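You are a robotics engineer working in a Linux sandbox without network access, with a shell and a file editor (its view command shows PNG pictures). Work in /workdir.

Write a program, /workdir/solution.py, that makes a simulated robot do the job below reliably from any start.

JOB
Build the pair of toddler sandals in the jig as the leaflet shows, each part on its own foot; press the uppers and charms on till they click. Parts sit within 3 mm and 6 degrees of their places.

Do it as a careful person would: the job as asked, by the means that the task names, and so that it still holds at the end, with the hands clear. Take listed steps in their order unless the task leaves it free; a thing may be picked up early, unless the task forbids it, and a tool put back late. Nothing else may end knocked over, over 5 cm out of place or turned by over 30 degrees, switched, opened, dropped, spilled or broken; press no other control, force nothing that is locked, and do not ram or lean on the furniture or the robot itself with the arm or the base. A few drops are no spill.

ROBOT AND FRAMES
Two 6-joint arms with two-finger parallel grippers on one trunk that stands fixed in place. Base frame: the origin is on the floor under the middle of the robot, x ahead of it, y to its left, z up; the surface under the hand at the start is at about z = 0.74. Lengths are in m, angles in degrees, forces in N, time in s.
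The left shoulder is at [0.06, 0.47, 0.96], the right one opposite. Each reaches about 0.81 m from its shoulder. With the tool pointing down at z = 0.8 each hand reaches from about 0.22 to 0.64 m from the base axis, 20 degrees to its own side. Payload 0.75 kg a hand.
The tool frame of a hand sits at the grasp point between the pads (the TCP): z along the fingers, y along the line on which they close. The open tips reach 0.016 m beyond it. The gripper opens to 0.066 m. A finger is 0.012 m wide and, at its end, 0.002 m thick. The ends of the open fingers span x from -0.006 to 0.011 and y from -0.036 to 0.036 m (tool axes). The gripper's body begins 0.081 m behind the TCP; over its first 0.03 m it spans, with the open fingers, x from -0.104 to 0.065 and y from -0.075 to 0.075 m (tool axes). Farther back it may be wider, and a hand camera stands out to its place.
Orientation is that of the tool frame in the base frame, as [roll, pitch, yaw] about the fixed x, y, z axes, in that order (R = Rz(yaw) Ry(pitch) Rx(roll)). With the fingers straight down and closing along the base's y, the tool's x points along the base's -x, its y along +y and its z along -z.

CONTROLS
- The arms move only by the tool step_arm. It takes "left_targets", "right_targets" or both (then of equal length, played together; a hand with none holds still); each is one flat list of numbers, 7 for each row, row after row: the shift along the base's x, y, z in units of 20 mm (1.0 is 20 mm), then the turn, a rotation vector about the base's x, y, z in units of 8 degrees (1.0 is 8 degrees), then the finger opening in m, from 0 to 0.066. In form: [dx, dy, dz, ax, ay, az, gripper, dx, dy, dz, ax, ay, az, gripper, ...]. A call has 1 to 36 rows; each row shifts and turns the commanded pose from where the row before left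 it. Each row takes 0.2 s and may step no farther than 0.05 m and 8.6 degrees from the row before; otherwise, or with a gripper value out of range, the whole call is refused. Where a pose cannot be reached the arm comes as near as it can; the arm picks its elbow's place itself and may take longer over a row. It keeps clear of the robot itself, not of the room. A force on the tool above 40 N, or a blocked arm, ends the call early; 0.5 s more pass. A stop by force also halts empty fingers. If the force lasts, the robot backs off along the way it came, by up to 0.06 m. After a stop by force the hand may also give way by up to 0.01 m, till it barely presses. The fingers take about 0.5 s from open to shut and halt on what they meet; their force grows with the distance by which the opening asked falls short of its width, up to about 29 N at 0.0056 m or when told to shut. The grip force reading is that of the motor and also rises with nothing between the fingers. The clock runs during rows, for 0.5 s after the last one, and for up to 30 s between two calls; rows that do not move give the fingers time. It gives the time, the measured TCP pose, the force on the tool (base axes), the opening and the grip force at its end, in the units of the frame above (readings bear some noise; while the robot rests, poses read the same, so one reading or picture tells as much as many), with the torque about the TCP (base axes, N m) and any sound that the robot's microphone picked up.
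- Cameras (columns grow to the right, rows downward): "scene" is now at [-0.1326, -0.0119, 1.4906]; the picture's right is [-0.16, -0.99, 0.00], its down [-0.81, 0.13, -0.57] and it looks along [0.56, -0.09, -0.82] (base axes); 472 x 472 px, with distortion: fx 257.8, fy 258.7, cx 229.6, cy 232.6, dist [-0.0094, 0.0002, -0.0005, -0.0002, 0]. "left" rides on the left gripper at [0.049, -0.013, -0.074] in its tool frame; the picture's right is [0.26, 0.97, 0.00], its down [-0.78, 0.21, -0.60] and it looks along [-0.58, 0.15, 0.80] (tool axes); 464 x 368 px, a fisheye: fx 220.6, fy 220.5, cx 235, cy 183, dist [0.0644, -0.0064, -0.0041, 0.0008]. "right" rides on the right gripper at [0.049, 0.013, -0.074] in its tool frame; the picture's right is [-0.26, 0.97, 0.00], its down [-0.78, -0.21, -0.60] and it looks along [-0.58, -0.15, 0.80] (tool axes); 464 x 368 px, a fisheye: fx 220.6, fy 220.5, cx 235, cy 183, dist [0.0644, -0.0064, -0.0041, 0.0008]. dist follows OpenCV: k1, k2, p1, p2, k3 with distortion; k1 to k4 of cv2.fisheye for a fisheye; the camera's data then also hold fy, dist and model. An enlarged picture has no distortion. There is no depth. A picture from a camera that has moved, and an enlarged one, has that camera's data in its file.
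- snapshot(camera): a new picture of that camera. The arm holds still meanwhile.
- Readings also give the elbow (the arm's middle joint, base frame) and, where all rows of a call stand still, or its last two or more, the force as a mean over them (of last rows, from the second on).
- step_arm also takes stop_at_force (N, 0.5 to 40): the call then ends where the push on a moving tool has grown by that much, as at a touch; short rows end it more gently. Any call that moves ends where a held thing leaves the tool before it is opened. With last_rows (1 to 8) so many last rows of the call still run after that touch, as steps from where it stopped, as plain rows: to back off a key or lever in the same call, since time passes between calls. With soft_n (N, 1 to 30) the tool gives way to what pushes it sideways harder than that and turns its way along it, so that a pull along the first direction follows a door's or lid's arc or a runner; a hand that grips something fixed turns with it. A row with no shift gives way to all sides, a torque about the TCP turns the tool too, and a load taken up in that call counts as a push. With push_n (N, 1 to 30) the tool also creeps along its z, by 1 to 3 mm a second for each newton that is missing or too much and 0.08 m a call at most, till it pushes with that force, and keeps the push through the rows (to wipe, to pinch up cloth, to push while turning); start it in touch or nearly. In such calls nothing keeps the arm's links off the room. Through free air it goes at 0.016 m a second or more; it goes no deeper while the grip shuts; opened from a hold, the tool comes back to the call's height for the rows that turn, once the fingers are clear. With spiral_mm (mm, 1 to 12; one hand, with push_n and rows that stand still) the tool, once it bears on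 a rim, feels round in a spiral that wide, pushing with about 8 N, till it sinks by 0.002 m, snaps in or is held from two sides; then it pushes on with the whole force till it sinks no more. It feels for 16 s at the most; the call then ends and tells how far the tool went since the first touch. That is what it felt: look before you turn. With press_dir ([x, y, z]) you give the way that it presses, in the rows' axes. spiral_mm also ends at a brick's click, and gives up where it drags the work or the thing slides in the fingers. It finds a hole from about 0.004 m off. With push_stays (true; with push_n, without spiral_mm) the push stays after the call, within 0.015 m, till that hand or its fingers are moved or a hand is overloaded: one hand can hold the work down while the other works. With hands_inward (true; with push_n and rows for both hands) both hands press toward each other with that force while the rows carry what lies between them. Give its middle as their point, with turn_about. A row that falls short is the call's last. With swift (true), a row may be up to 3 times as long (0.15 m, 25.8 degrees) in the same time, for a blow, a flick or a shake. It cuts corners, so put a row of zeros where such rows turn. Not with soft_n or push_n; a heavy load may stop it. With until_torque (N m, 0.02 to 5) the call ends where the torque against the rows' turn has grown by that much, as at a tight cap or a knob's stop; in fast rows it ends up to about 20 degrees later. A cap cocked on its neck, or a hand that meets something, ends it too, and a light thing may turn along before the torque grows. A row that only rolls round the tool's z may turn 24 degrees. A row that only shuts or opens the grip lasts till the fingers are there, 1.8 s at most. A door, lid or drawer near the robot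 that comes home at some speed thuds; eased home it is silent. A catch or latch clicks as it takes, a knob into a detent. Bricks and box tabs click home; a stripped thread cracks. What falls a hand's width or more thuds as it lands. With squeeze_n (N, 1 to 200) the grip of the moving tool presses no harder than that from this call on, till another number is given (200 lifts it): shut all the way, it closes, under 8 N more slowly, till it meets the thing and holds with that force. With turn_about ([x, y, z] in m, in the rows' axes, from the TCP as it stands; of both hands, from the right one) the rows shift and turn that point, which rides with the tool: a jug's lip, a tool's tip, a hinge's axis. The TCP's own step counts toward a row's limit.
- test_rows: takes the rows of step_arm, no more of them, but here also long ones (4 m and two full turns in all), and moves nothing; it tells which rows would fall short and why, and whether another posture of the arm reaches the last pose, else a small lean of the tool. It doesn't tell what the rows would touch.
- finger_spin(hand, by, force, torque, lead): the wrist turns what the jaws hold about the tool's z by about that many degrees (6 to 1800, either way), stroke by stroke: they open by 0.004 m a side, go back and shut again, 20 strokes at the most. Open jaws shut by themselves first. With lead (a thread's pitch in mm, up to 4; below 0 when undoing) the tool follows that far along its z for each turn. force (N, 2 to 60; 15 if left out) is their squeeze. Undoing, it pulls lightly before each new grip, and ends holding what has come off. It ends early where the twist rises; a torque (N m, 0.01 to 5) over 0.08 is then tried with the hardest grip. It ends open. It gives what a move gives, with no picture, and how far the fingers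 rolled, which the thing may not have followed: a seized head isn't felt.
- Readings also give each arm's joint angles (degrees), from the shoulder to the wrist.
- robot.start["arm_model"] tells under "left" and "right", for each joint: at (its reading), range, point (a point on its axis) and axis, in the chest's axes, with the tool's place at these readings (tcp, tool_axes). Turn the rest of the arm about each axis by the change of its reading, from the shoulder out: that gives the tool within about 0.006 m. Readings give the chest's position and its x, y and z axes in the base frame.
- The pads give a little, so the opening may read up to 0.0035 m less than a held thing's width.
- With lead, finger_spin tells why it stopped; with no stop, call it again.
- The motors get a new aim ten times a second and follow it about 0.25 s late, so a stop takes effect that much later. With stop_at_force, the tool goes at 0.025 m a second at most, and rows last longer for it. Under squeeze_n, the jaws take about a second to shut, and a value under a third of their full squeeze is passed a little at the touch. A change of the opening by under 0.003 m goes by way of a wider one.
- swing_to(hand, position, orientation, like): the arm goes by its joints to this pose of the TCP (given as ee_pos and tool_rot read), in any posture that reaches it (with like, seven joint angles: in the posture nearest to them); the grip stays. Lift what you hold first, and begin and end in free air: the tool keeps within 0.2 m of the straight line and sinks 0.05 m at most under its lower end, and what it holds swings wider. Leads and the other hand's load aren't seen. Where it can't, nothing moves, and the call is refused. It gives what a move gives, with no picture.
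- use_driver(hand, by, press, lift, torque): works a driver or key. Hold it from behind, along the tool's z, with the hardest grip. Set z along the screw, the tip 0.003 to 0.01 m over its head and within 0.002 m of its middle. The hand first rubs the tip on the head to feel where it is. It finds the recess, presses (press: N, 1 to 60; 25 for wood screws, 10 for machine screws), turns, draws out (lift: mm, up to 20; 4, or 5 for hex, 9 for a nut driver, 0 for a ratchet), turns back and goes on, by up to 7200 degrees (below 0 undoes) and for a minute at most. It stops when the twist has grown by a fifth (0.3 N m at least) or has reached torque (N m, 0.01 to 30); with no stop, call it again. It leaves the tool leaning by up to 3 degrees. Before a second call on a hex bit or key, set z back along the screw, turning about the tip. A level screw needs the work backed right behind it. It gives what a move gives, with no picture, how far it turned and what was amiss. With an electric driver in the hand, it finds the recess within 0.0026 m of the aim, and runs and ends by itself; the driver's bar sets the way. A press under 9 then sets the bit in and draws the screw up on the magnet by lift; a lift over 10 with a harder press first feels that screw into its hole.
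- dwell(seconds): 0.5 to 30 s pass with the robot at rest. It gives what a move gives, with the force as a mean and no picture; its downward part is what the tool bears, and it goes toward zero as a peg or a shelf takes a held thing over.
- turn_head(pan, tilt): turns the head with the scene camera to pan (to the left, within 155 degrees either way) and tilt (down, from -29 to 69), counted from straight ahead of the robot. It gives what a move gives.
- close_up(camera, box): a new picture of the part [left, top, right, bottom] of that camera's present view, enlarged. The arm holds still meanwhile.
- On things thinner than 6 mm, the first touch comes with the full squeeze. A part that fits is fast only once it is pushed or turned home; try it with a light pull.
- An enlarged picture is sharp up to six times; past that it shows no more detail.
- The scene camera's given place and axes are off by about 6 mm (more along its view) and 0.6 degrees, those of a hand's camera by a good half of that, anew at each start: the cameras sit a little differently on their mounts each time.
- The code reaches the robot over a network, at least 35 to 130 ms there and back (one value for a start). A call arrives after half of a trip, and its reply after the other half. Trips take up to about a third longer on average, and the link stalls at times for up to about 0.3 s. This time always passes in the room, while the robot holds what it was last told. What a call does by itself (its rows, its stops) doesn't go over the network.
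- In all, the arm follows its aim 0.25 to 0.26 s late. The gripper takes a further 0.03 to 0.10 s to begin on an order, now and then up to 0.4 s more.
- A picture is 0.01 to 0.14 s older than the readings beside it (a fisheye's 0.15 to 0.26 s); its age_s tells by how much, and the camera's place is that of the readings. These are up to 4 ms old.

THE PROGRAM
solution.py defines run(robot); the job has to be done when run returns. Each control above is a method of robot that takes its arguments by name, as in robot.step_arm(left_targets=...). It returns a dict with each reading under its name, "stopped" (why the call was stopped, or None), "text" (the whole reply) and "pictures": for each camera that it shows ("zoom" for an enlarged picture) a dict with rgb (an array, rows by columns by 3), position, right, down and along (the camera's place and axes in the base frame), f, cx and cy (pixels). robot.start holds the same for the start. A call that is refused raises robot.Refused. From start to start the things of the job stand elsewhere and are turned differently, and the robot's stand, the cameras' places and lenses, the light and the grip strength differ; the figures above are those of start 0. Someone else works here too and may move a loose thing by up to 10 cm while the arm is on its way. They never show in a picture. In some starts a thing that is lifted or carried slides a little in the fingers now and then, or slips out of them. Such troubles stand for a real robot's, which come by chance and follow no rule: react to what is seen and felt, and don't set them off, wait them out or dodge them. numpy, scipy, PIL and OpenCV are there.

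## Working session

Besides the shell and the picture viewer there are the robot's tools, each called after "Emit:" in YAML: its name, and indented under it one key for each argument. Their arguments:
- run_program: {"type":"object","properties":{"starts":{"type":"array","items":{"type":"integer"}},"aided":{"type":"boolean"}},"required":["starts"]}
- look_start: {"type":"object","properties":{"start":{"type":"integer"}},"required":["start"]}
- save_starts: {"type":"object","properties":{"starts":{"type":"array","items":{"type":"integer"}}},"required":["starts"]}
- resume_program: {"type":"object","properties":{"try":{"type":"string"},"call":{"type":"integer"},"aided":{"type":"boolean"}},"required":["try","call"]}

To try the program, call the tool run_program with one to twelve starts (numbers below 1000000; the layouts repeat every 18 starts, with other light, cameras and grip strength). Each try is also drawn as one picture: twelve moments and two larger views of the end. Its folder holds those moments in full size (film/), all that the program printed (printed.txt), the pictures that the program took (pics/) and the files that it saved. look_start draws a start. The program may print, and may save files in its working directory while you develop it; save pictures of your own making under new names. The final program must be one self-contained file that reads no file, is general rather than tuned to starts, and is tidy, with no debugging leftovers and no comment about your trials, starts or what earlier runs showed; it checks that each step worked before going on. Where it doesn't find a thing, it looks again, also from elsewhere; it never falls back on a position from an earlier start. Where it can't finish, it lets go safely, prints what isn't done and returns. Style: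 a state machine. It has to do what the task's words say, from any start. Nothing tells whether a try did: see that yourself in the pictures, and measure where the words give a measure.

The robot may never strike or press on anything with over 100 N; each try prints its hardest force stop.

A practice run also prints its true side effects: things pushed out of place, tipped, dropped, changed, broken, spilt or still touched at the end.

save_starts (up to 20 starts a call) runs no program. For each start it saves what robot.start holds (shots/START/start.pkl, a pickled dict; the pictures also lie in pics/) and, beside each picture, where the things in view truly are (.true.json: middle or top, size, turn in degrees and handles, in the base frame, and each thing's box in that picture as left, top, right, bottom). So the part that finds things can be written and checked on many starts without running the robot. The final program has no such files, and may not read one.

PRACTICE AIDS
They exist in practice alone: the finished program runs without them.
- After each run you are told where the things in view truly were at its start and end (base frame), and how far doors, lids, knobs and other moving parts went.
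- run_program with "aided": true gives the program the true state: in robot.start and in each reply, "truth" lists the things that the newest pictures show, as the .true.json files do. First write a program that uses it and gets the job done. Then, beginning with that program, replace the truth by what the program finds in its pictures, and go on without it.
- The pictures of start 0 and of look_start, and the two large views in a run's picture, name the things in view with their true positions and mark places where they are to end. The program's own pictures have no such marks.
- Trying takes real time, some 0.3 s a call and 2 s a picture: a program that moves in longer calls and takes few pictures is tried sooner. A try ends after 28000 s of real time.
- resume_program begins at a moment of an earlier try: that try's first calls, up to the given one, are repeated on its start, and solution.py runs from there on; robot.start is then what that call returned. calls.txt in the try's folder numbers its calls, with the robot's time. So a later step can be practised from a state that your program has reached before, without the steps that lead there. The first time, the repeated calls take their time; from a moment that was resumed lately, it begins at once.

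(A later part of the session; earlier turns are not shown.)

View /tmp/a.png

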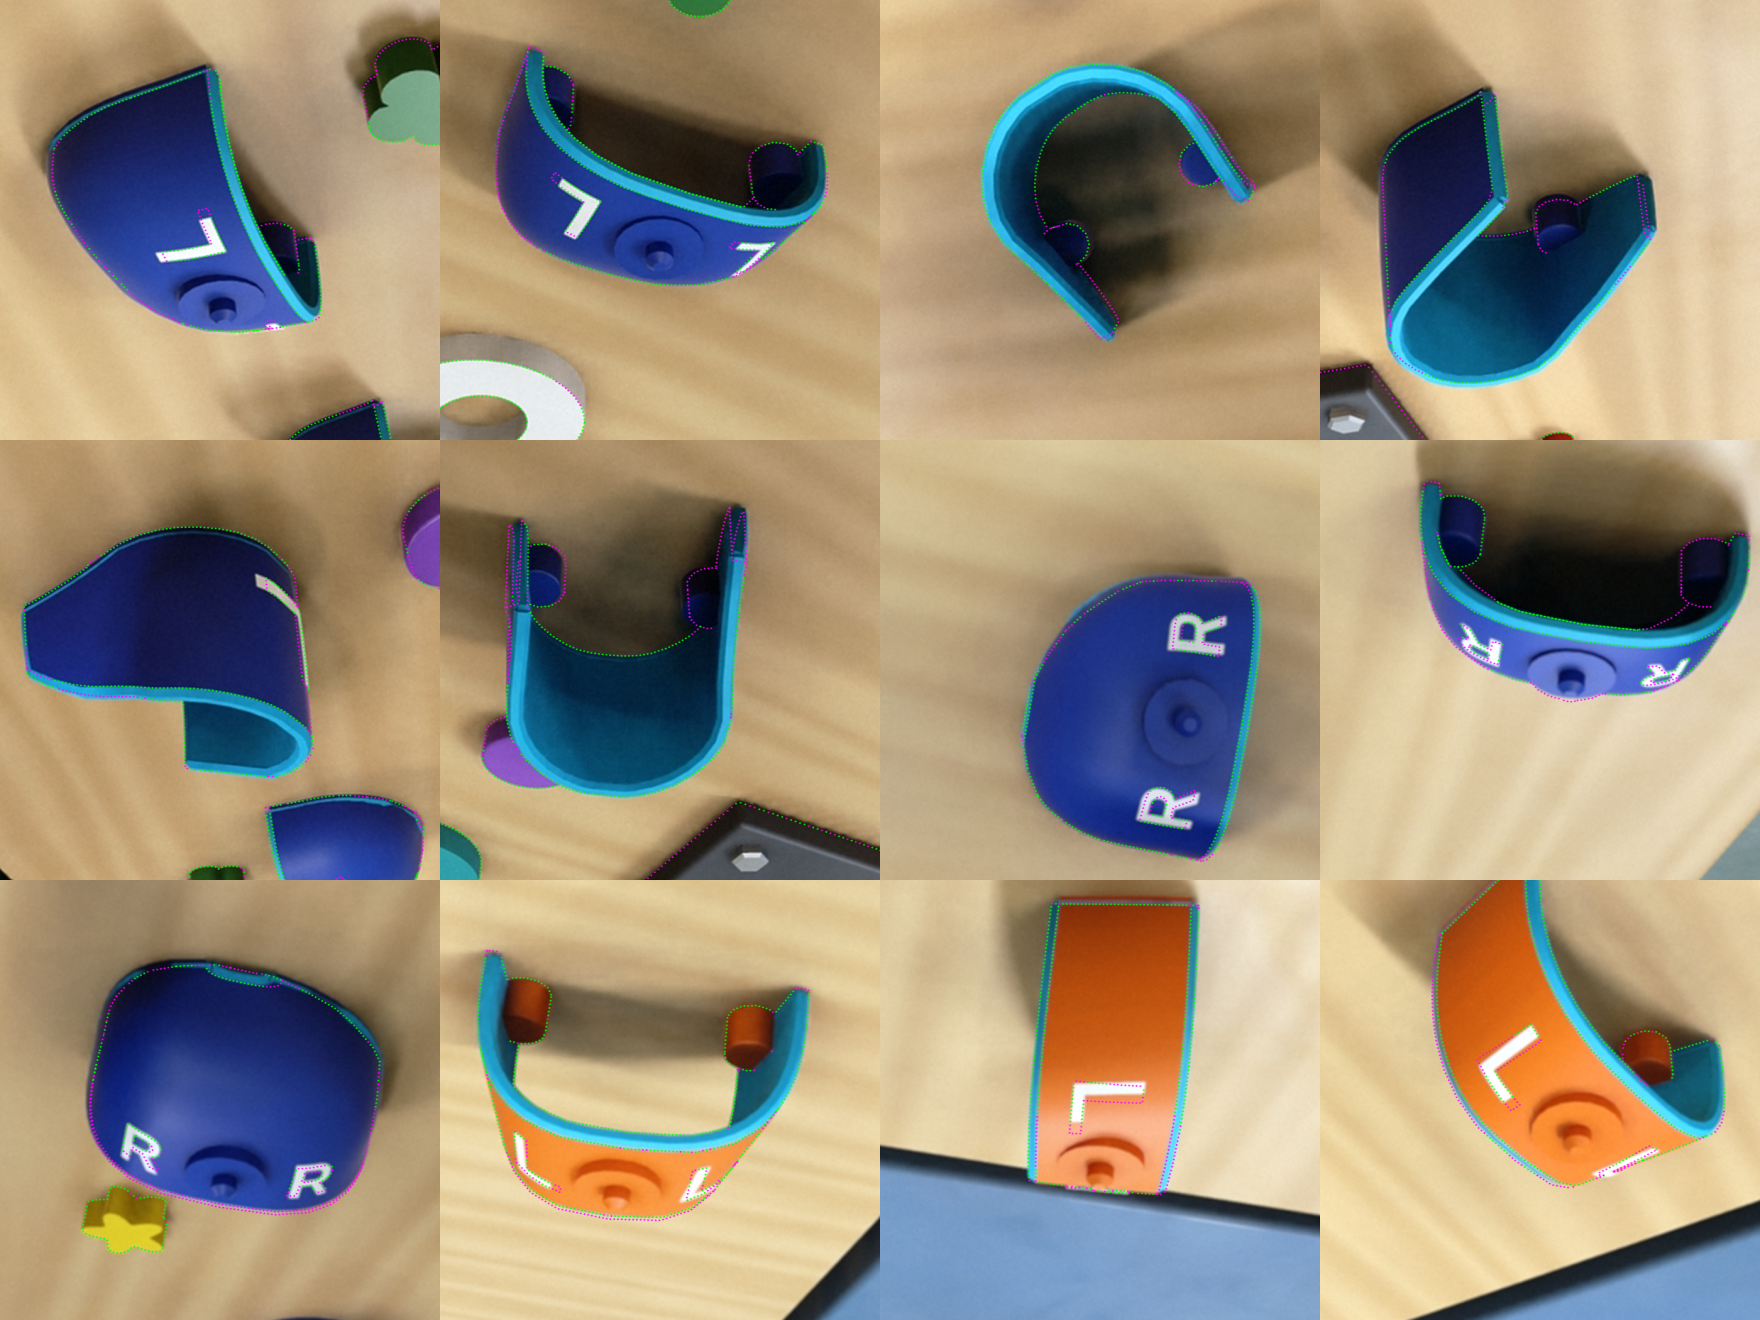

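```bash
cd /workdir && ls -la . dev src runs && wc -l dev/*.py src/* && cat dev/base.py
```

```text
.:
total 44
drwxr-xr-x  8 agent agent 4096 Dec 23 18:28 .
drwxr-xr-x 22 root  root  4096 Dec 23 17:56 ..
drwxr-xr-x  2 agent agent 4096 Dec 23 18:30 dev
drwxr-xr-x  2 agent agent 4096 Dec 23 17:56 pics
drwxr-xr-x 15 agent agent 4096 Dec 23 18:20 runs
drwxr-xr-x 20 agent agent 4096 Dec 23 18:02 shots
-rw-r--r--  1 agent agent 9158 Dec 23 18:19 solution.py
drwxr-xr-x  2 agent agent 4096 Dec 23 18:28 src
drwxr-xr-x  3 agent agent 4096 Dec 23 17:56 start0

dev:
total 52
drwxr-xr-x 2 agent agent 4096 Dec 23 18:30 .
drwxr-xr-x 8 agent agent 4096 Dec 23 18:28 ..
-rw-r--r-- 1 agent agent 6578 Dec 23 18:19 base.py
-rw-r--r-- 1 agent agent 5154 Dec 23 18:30 bundle.py
-rw-r--r-- 1 agent agent  490 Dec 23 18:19 data.py
-rw-r--r-- 1 agent agent 2098 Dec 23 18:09 exp1.py
-rw-r--r-- 1 agent agent 1375 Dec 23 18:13 exp2.py
-rw-r--r-- 1 agent agent 2580 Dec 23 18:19 exp3.py
-rw-r--r-- 1 agent agent 2496 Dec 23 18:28 lib.py
-rw-r--r-- 1 agent agent  627 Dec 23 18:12 mont.py
-rw-r--r-- 1 agent agent  922 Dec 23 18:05 survey.py

runs:
total 60
drwxr-xr-x 15 agent agent 4096 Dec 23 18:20 .
drwxr-xr-x  8 agent agent 4096 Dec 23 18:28 ..
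drwxr-xr-x  4 agent agent 4096 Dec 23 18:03 002_start0
drwxr-xr-x  4 agent agent 4096 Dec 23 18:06 003_start0
drwxr-xr-x  4 agent agent 4096 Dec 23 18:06 003_start1
drwxr-xr-x  4 agent agent 4096 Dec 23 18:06 003_start2
drwxr-xr-x  4 agent agent 4096 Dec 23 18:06 003_start3
drwxr-xr-x  4 agent agent 4096 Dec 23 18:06 003_start4
drwxr-xr-x  4 agent agent 4096 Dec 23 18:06 003_start5
drwxr-xr-x  4 agent agent 4096 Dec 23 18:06 003_start6
drwxr-xr-x  4 agent agent 4096 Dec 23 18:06 003_start7
drwxr-xr-x  4 agent agent 4096 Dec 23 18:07 003_start8
drwxr-xr-x  4 agent agent 4096 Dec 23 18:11 004_start0
drwxr-xr-x  4 agent agent 4096 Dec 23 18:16 005_start0
drwxr-xr-x  4 agent agent 4096 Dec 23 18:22 006_start0

src:
total 48
drwxr-xr-x 2 agent agent  4096 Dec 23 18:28 .
drwxr-xr-x 8 agent agent  4096 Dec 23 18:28 ..
-rw-r--r-- 1 agent agent  1656 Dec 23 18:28 10_geometry.py
-rw-r--r-- 1 agent agent  4612 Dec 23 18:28 20_mesh.py
-rw-r--r-- 1 agent agent  6948 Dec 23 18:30 30_shapes.py
-rw-r--r-- 1 agent agent 15341 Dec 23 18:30 40_vision.py
-rw-r--r-- 1 agent agent  3117 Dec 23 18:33 params.json
  137 dev/base.py
   87 dev/bundle.py
   12 dev/data.py
   36 dev/exp1.py
   23 dev/exp2.py
   46 dev/exp3.py
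   40 dev/lib.py
   14 dev/mont.py
   19 dev/survey.py
   69 src/10_geometry.py
   97 src/20_mesh.py
  157 src/30_shapes.py
  283 src/40_vision.py
    0 src/params.json
 1020 total
import numpy as np, cv2, time, pickle
from scipy.spatial.transform import Rotation as Rot

def rpy(r): return Rot.from_euler('xyz', r, degrees=True).as_matrix()
DOWN = np.array([[-1.,0,0],[0,1,0],[0,0,-1]])
def Rz(d): return Rot.from_euler('z', d, degrees=True).as_matrix()
def Ry(d): return Rot.from_euler('y', d, degrees=True).as_matrix()
def Rx(d): return Rot.from_euler('x', d, degrees=True).as_matrix()

def project(cam, P):
    P = np.asarray(P, float)
    R = np.array([cam['right'], cam['down'], cam['along']])
    q = (P - np.asarray(cam['position'])) @ R.T
    x, y = q[..., 0] / q[..., 2], q[..., 1] / q[..., 2]
    d = cam.get('dist')
    if d is not None and cam.get('model') == 'fisheye':
        r = np.hypot(q[..., 0], q[..., 1]); th = np.arctan2(r, q[..., 2])
        t2 = th * th
        td = th * (1 + t2 * (d[0] + t2 * (d[1] + t2 * (d[2] + t2 * d[3]))))
        s = td / np.maximum(r, 1e-12)
        x, y = q[..., 0] * s, q[..., 1] * s
    elif d is not None:
        r2 = x * x + y * y
        k = 1 + r2 * (d[0] + r2 * (d[1] + r2 * d[4]))
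        x, y = (x * k + 2 * d[2] * x * y + d[3] * (r2 + 2 * x * x), y * k + d[2] * (r2 + 2 * y * y) + 2 * d[3] * x * y)
    return np.stack([cam['cx'] + cam['f'] * x, cam['cy'] + cam.get('fy', cam['f']) * y], -1)

def rows_between(p0, R0, p1, R1, grip, step=0.04, turn=8.0, n=None):
    d = np.asarray(p1) - p0
    rv = np.degrees(Rot.from_matrix(R1 @ R0.T).as_rotvec())
    if n is None:
        n = max(1, int(np.ceil(max(np.linalg.norm(d) / step, np.linalg.norm(rv) / turn))))
    return (list(d / n / 0.02) + list(rv / n / 8) + [grip]) * n

SIDE = {'left': 1, 'right': -1}
UP, FORE, HAND, OFF = 0.30594, 0.300, 0.1998, 11.31
def shoulder(h): return np.array([0.06, 0.47 * SIDE[h], 0.96])
def fk(h, q):
    s = SIDE[h]
    q1, q2, _, q4, q5, q6, q7 = q
    A = Rz(-s * q1)
    e = shoulder(h) + A @ Ry(q2 + OFF) @ [0, 0, UP]
    F = A @ Ry(q2 + q4)
    w = e + F @ [0, 0, FORE]
    R = F @ Rz(-s * q5) @ Ry(q6) @ Rz(-s * q7)
    return w + HAND * R[:, 2], R
def ik(h, p, R):
    s = SIDE[h]
    w = np.asarray(p) - HAND * R[:, 2] - shoulder(h)
    d = np.linalg.norm(w)
    az = np.degrees(np.arctan2(w[1], w[0]))
    c = (d * d - UP * UP - FORE * FORE) / (2 * UP * FORE)
    if c > 1: return None
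    bend = np.arccos(c)
    a = np.degrees(np.arctan2(np.hypot(w[0], w[1]), w[2]) - np.arctan2(FORE * np.sin(bend), UP + FORE * np.cos(bend)))
    q2, q4 = a - OFF, np.degrees(bend) + OFF
    M = (Rz(az) @ Ry(q2 + q4)).T @ R
    q6 = np.degrees(np.arccos(np.clip(M[2, 2], -1, 1)))
    q5 = np.degrees(np.arctan2(M[1, 2], M[0, 2]))
    q7 = np.degrees(np.arctan2(M[2, 1], -M[2, 0]))
    return np.array([-s * az, q2, 0, q4, -s * q5, q6, -s * q7])

class Arm:
    def __init__(s, robot, h, log):
        s.robot, s.h, s.log = robot, h, log
        st = robot.start
        s.p = np.array(st[h + '_ee_pos']); s.R = rpy(st[h + '_tool_rot']); s.g = st[h + '_width']; s.r = st
        s.g = min(s.g, 0.066)
    def read(s):
        return np.array(s.r[s.h + '_ee_pos']), rpy(s.r[s.h + '_tool_rot'])
    def send(s, rows, **kw):
        for i in range(0, len(rows), 252):
            s.r = s.robot.step_arm(**{s.h + '_targets': [float(v) for v in rows[i:i + 252]]}, **kw)
        s.log.append(dict(kind='move', h=s.h, p=s.p.copy(), R=s.R.copy(), g=s.g, kw=kw, r={k: v for k, v in s.r.items() if k != 'pictures'}))
        return s.r
    def go(s, p, R=None, g=None, hold=0, n=None, **kw):
        R = s.R if R is None else R
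        if g is not None: s.g = g
        rows = rows_between(s.p, s.R, p, R, s.g, n=n) + [0, 0, 0, 0, 0, 0, s.g] * hold
        s.p, s.R = np.array(p, float), R
        return s.send(rows, **kw)
    def via(s, p, R, g=None, hold=0):
        """joint-space path"""
        if g is not None: s.g = g
        q0 = ik(s.h, s.p, s.R); q1 = ik(s.h, p, R)
        assert q1 is not None, 'unreachable'
        n = max(2, int(np.abs(q1 - q0).max() / 6))
        rows = []
        for t in np.linspace(0, 1, n + 1)[1:]:
            pp, RR = fk(s.h, q0 + t * (q1 - q0))
            pp = s_p0 + t * (np.asarray(p) - s_p0) if (s_p0 := getattr(s, '_p0', None)) is not None and False else pp
            rows += rows_between(s.p, s.R, pp, RR, s.g, step=0.048, turn=8.4)
            s.p, s.R = pp, RR
        return s.send(rows + [0, 0, 0, 0, 0, 0, s.g] * hold)
def tool(heading, tilt, flip=False):
    """tool leaning by tilt towards heading (deg), closing axis horizontal"""
    return Rz(heading) @ Ry(-tilt) @ DOWN @ (Rz(180) if flip else np.eye(3))
def zoom_at(robot, name, cam, P, half):
    H, W = cam['rgb'].shape[:2]
    u, v = project(cam, P)
    h = half * cam['f'] / np.linalg.norm(np.array(P) - cam['position'])
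    h = min(h, H / 2)
    u = np.clip(u, h, W - h); v = np.clip(v, h, H - h)
    return robot.close_up(camera=name, box=[float(u - h), float(v - h), float(u + h), float(v + h)])['pictures']['zoom']
def _swing(s, p, R):
    s.r = s.robot.swing_to(hand=s.h, position=[float(v) for v in p], orientation=[float(v) for v in Rot.from_matrix(R).as_euler('xyz', degrees=True)], like=[float(v) for v in ik(s.h, np.array(p), R)])
    s.p, s.R = np.array(p, float), R
    s.log.append(dict(kind='swing', h=s.h, p=s.p.copy(), R=s.R.copy(), g=s.g, r={k: v for k, v in s.r.items() if k != 'pictures'}))
    return s.r
Arm.swing = _swing
def ok(h, p, R, m=8):
    q = ik(h, np.array(p, float), R)
    return q is not None and abs(q[6]) < 175 - m and abs(q[4]) < 170 and q[1] < 70 - 2 and 22 < q[3] < 170 and 10 < q[5] < 120
def handcam(robot, A):
    h=A.h; cam=dict(robot.start['pictures'][h]); st=robot.start
    R0=rpy(st[h+'_tool_rot']); p0=np.array(st[h+'_ee_pos']); pp,RR=A.read()
    cam['position']=pp+RR@R0.T@(cam['position']-p0)
    for k in ('right','down','along'): cam[k]=RR@R0.T@cam[k]
    return cam
def look(robot, A, P, views, dist, halves, name=''):
    h=A.h; P=np.array(P,float)
    for hd,tl,fl in views:
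        R=tool(hd,tl,fl)
        v=R@np.array([-0.58,0.15*SIDE[h],0.80]); c=R@np.array([0.049,-0.013*SIDE[h],-0.074])
        d=dist
        while (P-d*v-c)[2]<0.815: d+=0.01
        p=P-d*v-c
        if not ok(h,p,R) or not ok(h,p+[0,0,0.05],R): continue
        if A.p[2]<0.87: A.go(A.p+[0,0,0.05])
        A.swing(p+[0,0,0.05],R); A.go(p,hold=1)
        cam=handcam(robot,A)
        for half in halves:
            if half is None: z=robot.snapshot(camera=h)['pictures'][h]
            else: z=zoom_at(robot,h,cam,P,half)
            A.log.append(dict(kind='pic',name=name,cam=z,h=h,r={k:v for k,v in A.r.items() if k!='pictures'}))
        return
    print('no view',name)
```

```bash
cd /workdir && cat src/10_geometry.py src/20_mesh.py src/30_shapes.py src/params.json
```

```text
import cv2
import numpy as np
from scipy.interpolate import CubicSpline, PchipInterpolator
from scipy.spatial import Delaunay
from scipy.spatial.transform import Rotation

# ---------------------------------------------------------------- poses

MM = 0.001
UP = np.array([0.0, 0.0, 1.0])


def turn(axis, degrees):
    """Rotation matrix about the x, y or z axis."""
    c, s = np.cos(np.radians(degrees)), np.sin(np.radians(degrees))
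    i, j = {'x': (1, 2), 'y': (2, 0), 'z': (0, 1)}[axis]
    R = np.eye(3)
    R[i, i], R[i, j], R[j, i], R[j, j] = c, -s, s, c
    return R


def pose(position=(0, 0, 0), R=None):
    T = np.eye(4)
    T[:3, 3] = position
    if R is not None:
        T[:3, :3] = R
    return T


def flat(x, y, z, yaw):
    return pose((x, y, z), turn('z', yaw))


def inverse(T):
    return pose(-T[:3, :3].T @ T[:3, 3], T[:3, :3].T)


def apply(T, points):
    return points @ T[:3, :3].T + T[:3, 3]


def shifted(T, by):
    return pose(T[:3, 3] + by, T[:3, :3])


def twist(d):
    """Pose from a shift (m) and a rotation vector (rad)."""
    return pose(d[:3], cv2.Rodrigues(np.array(d[3:], float))[0])


def untwist(T):
    return np.r_[T[:3, 3], Rotation.from_matrix(T[:3, :3]).as_rotvec()]


def yaw_of(T):
    return np.degrees(np.arctan2(T[1, 0] - T[0, 1], T[0, 0] + T[1, 1]))


def tilt_of(T):
    return np.degrees(np.arccos(np.clip(T[2, 2], -1, 1)))


def wrap(angle, period=360.0):
    return (angle + period / 2) % period - period / 2


def spread(xy, z, tilt, yaw):
    """Uncertainty of a pose along its own axes, given in mm and degrees."""
    return np.r_[np.array([xy, xy, z]) * MM, np.radians([tilt, tilt, yaw])]


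# ---------------------------------------------------------------- meshes

COLOURS = ('any', 'black', 'grey', 'white', 'brown', 'teal', 'cyan', 'navy', 'orange', 'yellow', 'purple',
           'pink', 'green', 'red', 'wood')
COLOUR = {name: i for i, name in enumerate(COLOURS)}


def ring(xy, z):
    return np.c_[xy, np.broadcast_to(z, len(xy))]


def oval(centre, a, b=None, n=16):
    t = np.linspace(0, 2 * np.pi, n, endpoint=False)
    return np.asarray(centre) + np.c_[a * np.cos(t), (b or a) * np.sin(t)]


def normals(loop):
    """Outward normals of a loop that runs counter-clockwise."""
    t = np.roll(loop, -1, 0) - np.roll(loop, 1, 0)
    return t[:, ::-1] * (1, -1) / np.linalg.norm(t, axis=1, keepdims=True)


def subdivide(loop, n):
    step = (np.roll(loop, -1, 0) - loop)[:, None] * (np.arange(n) / n)[:, None]
    return (loop[:, None] + step).reshape(-1, loop.shape[1])


class Mesh:
    """Coloured triangles, built in mm. Each edge keeps the far corners of its two faces (-1: always drawn)."""

    def __init__(self):
        self.vertices, self.faces, self.colours, self.edges = [], [], [], []

    def _add(self, points):
        first = sum(len(v) for v in self.vertices)
        self.vertices.append(np.asarray(points, float))
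        return first + np.arange(len(points))

    def skin(self, rings, colours, closed=True):
        """A surface through rings of points, with one colour for each band."""
        rings = np.asarray(rings, float)
        index = self._add(rings.reshape(-1, 3)).reshape(rings.shape[:2])
        if closed:
            index = np.c_[index, index[:, 0]]
        bands, n = index.shape[0] - 1, index.shape[1] - 1
        colours = [colours] * bands if isinstance(colours, str) else colours
        for i in range(bands + 1):
            drawn = i in (0, bands) or colours[i] != colours[i - 1]
            for j in range(n):
                far = (-1, -1) if drawn else (index[i - 1, j], index[i + 1, j + 1])
                self.edges.append((index[i, j], index[i, j + 1], *far))
        for i in range(bands):
            for j in range(n):
                a, b, c, d = index[i, j], index[i, j + 1], index[i + 1, j + 1], index[i + 1, j]
                self.faces += [(a, b, c), (a, c, d)]
                self.colours += [COLOUR[colours[i]]] * 2
                self.edges.append((a, c, b, d))
                self.edges.append((a, d, c, index[i, (j - 1) % n]) if closed or j else (a, d, -1, -1))
            if not closed:
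                self.edges.append((index[i, n], index[i + 1, n], -1, -1))

    def sheet(self, loop, place, colour, drawn=False):
        """A filled polygon, put at a height or mapped onto a surface by a function."""
        index = self._add(place(loop) if callable(place) else ring(loop, place))
        contour = loop.astype(np.float32)
        for triangle in Delaunay(loop, qhull_options='QJ').simplices:
            if cv2.pointPolygonTest(contour, tuple(loop[triangle].mean(0)), True) > 1e-3:
                self.faces.append(tuple(index[triangle]))
                self.colours.append(COLOUR[colour])
        if drawn:
            self.edges += [(a, b, -1, -1) for a, b in zip(index, np.roll(index, -1))]

    def prism(self, loop, low, high, colour, side=None):
        self.skin([ring(loop, low), ring(loop, high)], side or colour)
        self.sheet(loop, high, colour)

    def post(self, centre, profile, colour, n=10):
        """A round post with a profile of (radius, height) pairs."""
        self.skin([ring(oval(centre, r, n=n), z) for r, z in profile], colour)
        self.sheet(oval(centre, profile[-1][0], n=n), profile[-1][1], colour)

    def letter(self, foot, centre, height, place, colour, ground):
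        """Prints L or R so that it reads rightly once the mesh of a right foot is mirrored."""
        flip = (1, 1) if foot == 'L' else (-1, 1)
        for k, loop in enumerate(LETTERS[foot]):
            points = subdivide(np.array(loop), 2 if foot == 'R' else 3) * flip * height + centre
            self.sheet(points, lambda xy: place(xy, 0.06 * (k + 1)), ground if k else colour, drawn=True)

    def finish(self, foot='L', origin=(0, 0, 0)):
        self.vertices = (np.concatenate(self.vertices) - origin) * MM * ((1, 1, 1) if foot == 'L' else (-1, 1, 1))
        self.faces, self.colours, self.edges = np.array(self.faces), np.array(self.colours), np.array(self.edges)
        self.low, self.high = self.vertices.min(0), self.vertices.max(0)
        self.middle = (self.low + self.high) / 2
        self.radius = np.linalg.norm(self.vertices - self.middle, axis=1).max()
        return self


# ---------------------------------------------------------------- the parts' shapes
# All in mm for the left foot, in the axes of its sole: x to the right, y to the toe. The right foot is its mirror.

LETTERS = {
    'L': [[(-0.375, -0.5), (0.375, -0.5), (0.375, -0.338), (-0.165, -0.338), (-0.165, 0.5), (-0.375, 0.5)]],
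    'R': [[(-0.46, -0.5), (-0.25, -0.5), (-0.25, -0.12), (-0.005, -0.12), (0.225, -0.5), (0.46, -0.5),
           (0.19, -0.085), (0.34, 0.01), (0.405, 0.2), (0.35, 0.38), (0.22, 0.475), (0.04, 0.5), (-0.46, 0.5)],
          [(-0.25, 0.04), (0.03, 0.04), (0.15, 0.08), (0.195, 0.19), (0.15, 0.3), (0.02, 0.338), (-0.25, 0.338)]]}
#PARAMS
THICK = 8.0


def sole_outline(n=96):
    points = np.reshape(S['outline'], (-1, 2))
    spline = CubicSpline(np.arange(len(points) + 1), np.r_[points, points[:1]], bc_type='periodic')
    return spline(np.linspace(0, len(points), n, endpoint=False))


def pegs():
    return np.reshape(S['pegs'], (3, 2, 2))


def level(z):
    return lambda xy, lift: ring(xy, z + lift)


def sole_mesh(kind, foot):
    mesh = Mesh()
    colour = {'outsole': 'brown', 'midsole': 'white', 'footbed': 'teal'}[kind]
    mesh.prism(sole_outline(), 0, THICK, colour, 'any' if kind == 'midsole' else None)
    letter = S['sole letter ' + foot]
    mesh.letter(foot, letter[:2], letter[2], level(THICK), 'black' if kind == 'midsole' else 'white', colour)
    peg, shoulder, tip, hole = S['peg']
    for centre in pegs().reshape(-1, 2):
        if kind == 'outsole':
            mesh.post(centre, [(peg, THICK), (peg, shoulder), (0.5, tip)], colour, n=8)
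        else:
            mesh.sheet(oval(centre, hole, n=12), THICK + 0.05, 'any', drawn=True)
    if kind == 'midsole':
        for x, y, a, b in (S['ball hole'], S['heel hole']):
            mesh.sheet(oval((x, y), a, b, 32), THICK + 0.05, 'any', drawn=True)
    return mesh.finish(foot)


def cushion_mesh(kind):
    mesh = Mesh()
    mesh.prism(oval((0, 0), *S[kind], n=40), 0, THICK + 0.1, 'yellow' if kind == 'ball cushion' else 'purple')
    return mesh.finish()


def charm_mesh(kind):
    """A charm as it is worn; its radii run from the middle of a lobe to the notch beside it."""
    colour, lobes, first_lobe = CHARMS[kind]
    radii = S[kind]
    period = np.r_[radii, radii[-2:0:-1]]
    angles = np.radians(first_lobe) + np.linspace(0, 2 * np.pi, len(period) * lobes, endpoint=False)
    mesh = Mesh()
    mesh.prism(np.tile(period, lobes)[:, None] * np.c_[np.cos(angles), np.sin(angles)], 0, THICK, colour)
    return mesh.finish()


CHARMS = {'clover': ('green', 4, 45), 'star': ('yellow', 5, 90), 'flower': ('pink', 6, 0), 'heart': ('red', 1, -90)}


def add_sockets(mesh, row, colour):
    radius, height = S['socket']
    for centre in pegs()[row]:
        mesh.post(centre, [(radius, 0), (radius, height)], colour, n=12)


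def arched_mesh(kind, foot):
    """A toe cap or strap: arches across the sole, lined and trimmed in cyan, with a stud on top."""
    colour, row = ('navy', 0) if kind == 'toe cap' else ('orange', 1)
    stations = np.reshape(S[kind], (-1, 4))
    ys = stations[:, 0]
    section = PchipInterpolator(ys, stations[:, 1:])
    power, wall, trim = S[kind + ' shell']
    t = np.linspace(0, np.pi, 21)
    t = t - 0.35 * np.sin(2 * t)
    across, up = np.sign(np.cos(t)) * np.abs(np.cos(t)) ** (2 / power), np.abs(np.sin(t)) ** (2 / power)

    def arch(y, inset=0.0):
        left, right, height = section(y)
        half = (right - left) / 2 - inset
        return np.c_[(left + right) / 2 + half * across, np.full(len(t), y), max(height - inset, 0.1) * up]

    def on_top(xy, lift):
        left, right, height = section(xy[:, 1]).T
        u = np.abs(2 * xy[:, 0] - left - right) / (right - left)
        return ring(xy, height * (1 - u ** power) ** (1 / power) + lift)

    inner = np.r_[ys[0], ys[0] + trim, (ys[:-1] + ys[1:]) / 2, ys[1:-1], ys[-1] - trim / 2 * (1 + row), ys[-1]]
    inner = np.sort(inner)
    mesh = Mesh()
    outside = ['cyan'] + [colour] * (len(inner) - 3) + ['cyan']
    mesh.skin([arch(ys[0], wall)] + [arch(y) for y in inner] + [arch(y, wall) for y in ys[::-1]],
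              ['cyan'] + outside + ['cyan'] * len(ys), closed=False)
    add_sockets(mesh, row, colour)
    x, y, seat = S[kind + ' stud']
    disc, stud, shoulder, tip = S['stud']
    mesh.post((x, y), [(disc, seat - 3), (disc, seat)], colour, n=16)
    mesh.post((x, y), [(stud, seat), (stud, seat + shoulder), (stud / 2, seat + tip)], colour)
    left, right, y_letter, height = S[kind + ' letters ' + foot]
    for x_letter in (left, right):
        mesh.letter(foot, (x_letter, y_letter), height, on_top, 'white', colour)
    return mesh.finish(foot, (x, y, 0))


def heel_cup_mesh(foot):
    """An upright wall round the heel."""
    table = np.reshape(S['heel cup'], (-1, 3))
    path = CubicSpline(np.arange(len(table)), table)(np.linspace(0, len(table) - 1, 2 * len(table) - 1))
    tangent = np.gradient(path[:, :2], axis=0)
    out = tangent[:, ::-1] * (1, -1) / np.linalg.norm(tangent, axis=1, keepdims=True)
    wall, trim, lean = S['heel cup shell']
    xy, top = path[:, :2], path[:, 2]
    high = xy + out * (lean * top / 40)[:, None]
    rings = [ring(xy, 0), ring(high, top - trim), ring(high, top), ring(high - wall * out, top), ring(xy - wall * out, 0)]
    mesh = Mesh()
    mesh.skin(rings, ['navy', 'cyan', 'cyan', 'cyan'], closed=False)
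    add_sockets(mesh, 2, 'navy')
    back = np.abs(xy[:, 0]) < 19

    def on_back(xz, lift):
        return np.c_[xz[:, 0], np.interp(xz[:, 0], xy[back, 0], xy[back, 1]) - lean * xz[:, 1] / 40 - 0.2 - lift, xz[:, 1]]

    mesh.letter(foot, S['heel cup letter ' + foot][:2], S['heel cup letter ' + foot][2], on_back, 'white', 'navy')
    return mesh.finish(foot, (*pegs()[2].mean(0), 0))


def jig_mesh():
    """The jig's plate, with its top at z = 0."""
    mesh = Mesh()
    half_x, half_y, thick, foot_x, foot_y, line = S['jig']
    plate = np.array([(-half_x, -half_y), (half_x, -half_y), (half_x, half_y), (-half_x, half_y)])
    mesh.prism(plate, -thick, 0, 'grey')
    outline = sole_outline()
    middle, width = line + 0 * thick, S['jig line'][0]
    for foot, side in (('L', 1), ('R', -1)):
        bands = [(outline + d * normals(outline) + (-foot_x, foot_y)) * (side, 1) for d in (middle - width, middle + width)]
        mesh.skin([ring(band, 0.05) for band in bands], 'white')
    left, right, y, height = S['jig letters']
    mesh.letter('L', (left, y), height, level(0), 'white', 'grey')
    mesh.letter('R', (-right, y), height, lambda xy, lift: ring(xy * (-1, 1), lift), 'white', 'grey')
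    return mesh.finish()


def part_mesh(kind, foot):
    if kind in ('outsole', 'midsole', 'footbed'):
        return sole_mesh(kind, foot)
    if kind in ('toe cap', 'strap'):
        return arched_mesh(kind, foot)
    if kind == 'heel cup':
        return heel_cup_mesh(foot)
    return charm_mesh(kind) if kind in CHARMS else cushion_mesh(kind)
{"outline": [0.511, -80.979, 9.186, -79.831, 16.463, -76.193, 22.362, -69.933, 25.829, -61.913, 25.521, -53.618, 24.035, -45.763, 23.34, -37.814, 22.844, -29.856, 22.765, -21.916, 23.094, -14.181, 24.82, -6.502, 27.238, 1.012, 29.809, 8.629, 31.959, 16.532, 32.73, 24.733, 32.664, 32.814, 32.545, 40.737, 32.237, 48.746, 31.994, 56.848, 30.343, 65.029, 26.255, 72.283, 19.485, 76.972, 11.619, 78.699, 3.594, 78.699, -4.108, 77.3, -11.37, 74.197, -17.679, 69.677, -22.67, 63.961, -25.964, 57.133, -27.437, 49.501, -28.337, 41.625, -29.459, 33.747, -29.938, 25.874, -29.805, 17.98, -29.127, 10.032, -28.069, 2.167, -26.973, -5.733, -25.886, -13.673, -25.237, -21.71, -24.677, -29.726, -24.23, -37.746, -23.817, -45.751, -23.557, -53.734, -22.955, -61.528, -20.225, -68.887, -14.935, -74.931, -7.811, -79.127], "pegs": [-22.04, 45.912, 26.584, 45.988, -22.704, 4.898, 22.886, 4.883, -18.064, -51.037, 19.443, -51.274], "peg": [2.232, 28.048, 30.818, 2.621], "ball hole": [1.286, 27.828, 14.56, 15.567], "heel hole": [1.345, -53.041, 11.59, 13.594], "ball cushion": [13.176, 14.078], "heel cushion": [10.116, 12.128], "star": [11.314, 10.963, 10.043, 8.791, 7.534, 6.557, 6.202], "flower": [10.119, 10.066, 9.916, 9.49, 8.95, 8.298, 7.464], "clover": [10.977, 10.88, 10.635, 10.228, 9.619, 8.812, 7.106], "heart": [13.81, 11.769, 10.8, 10.223, 9.916, 9.776, 9.812, 9.861, 10.109, 10.303, 10.486, 10.536, 10.399, 10.033, 9.59, 8.728, 7.952, 6.948, 5.935, 4.693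, 3.507, 2.165, 1.342, 1.009, 0.894], "socket": [5.112, 8.878], "stud": [7.278, 1.769, 3.514, 3.445], "toe cap": [38.276, -29.003, 32.515, 28.646, 50.0, -27.203, 31.853, 28.225, 60.0, -25.145, 31.342, 25.774, 68.0, -18.94, 28.799, 21.556, 74.0, -12.041, 24.787, 14.1, 79.645, 1.577, 12.585, 0.728], "toe cap shell": [2.876, 2.719, 1.267], "toe cap stud": [2.501, 52.089, 29.09], "strap": [-9.395, -26.391, 24.25, 40.405, 6.0, -28.371, 28.689, 39.362, 17.537, -29.801, 31.945, 37.816], "strap shell": [2.909, 2.394, 1.349], "strap stud": [1.373, 4.319, 39.906], "heel cup": [-26.056, -41.926, 25.871, -24.701, -46.018, 28.764, -24.532, -54.047, 32.695, -23.925, -62.239, 36.437, -20.943, -69.897, 37.933, -15.246, -75.961, 39.155, -7.776, -80.215, 40.112, 0.57, -81.012, 40.301, 8.975, -79.837, 40.087, 16.039, -75.749, 39.441, 21.604, -69.481, 38.076, 24.641, -61.752, 36.439, 24.372, -53.716, 32.796, 22.716, -45.905, 28.861, 21.472, -36.035, 22.619, 21.339, -29.322, 16.97], "heel cup shell": [3.039, 1.141, -2.209], "jig": [109.743, 109.444, 9.686, 57.744, 6.143, 0.365], "jig line": [0.813], "jig pins": [12.4, 83.5, -34.6, 44.0, 35.8, 44.0, -30.4, -40.0, 27.4, -40.0, 5.6, -84.0], "jig pin": [3.5, 0.0, 3.5, 5.0, 1.2, 9.0], "jig letters": [-28.144, 29.47, -93.881, 24.272], "sole letter L": [-0.11, -22.651, 18.233], "sole letter R": [-1.234, -22.911, 17.438], "toe cap letters L": [-14.076, 20.029, 50.189, 11.315], "toe cap letters R": [-15.026, 19.269, 50.579, 8.929], "strap letters L": [-15.208, 17.846, 3.995, 12.292], "strap letters R": [-16.0, 14.0, 6.0, 11.0], "heel cup letter L": [-0.564, 18.832, 19.579], "heel cup letter R": [-0.0, 20.0, 16.0]}
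```

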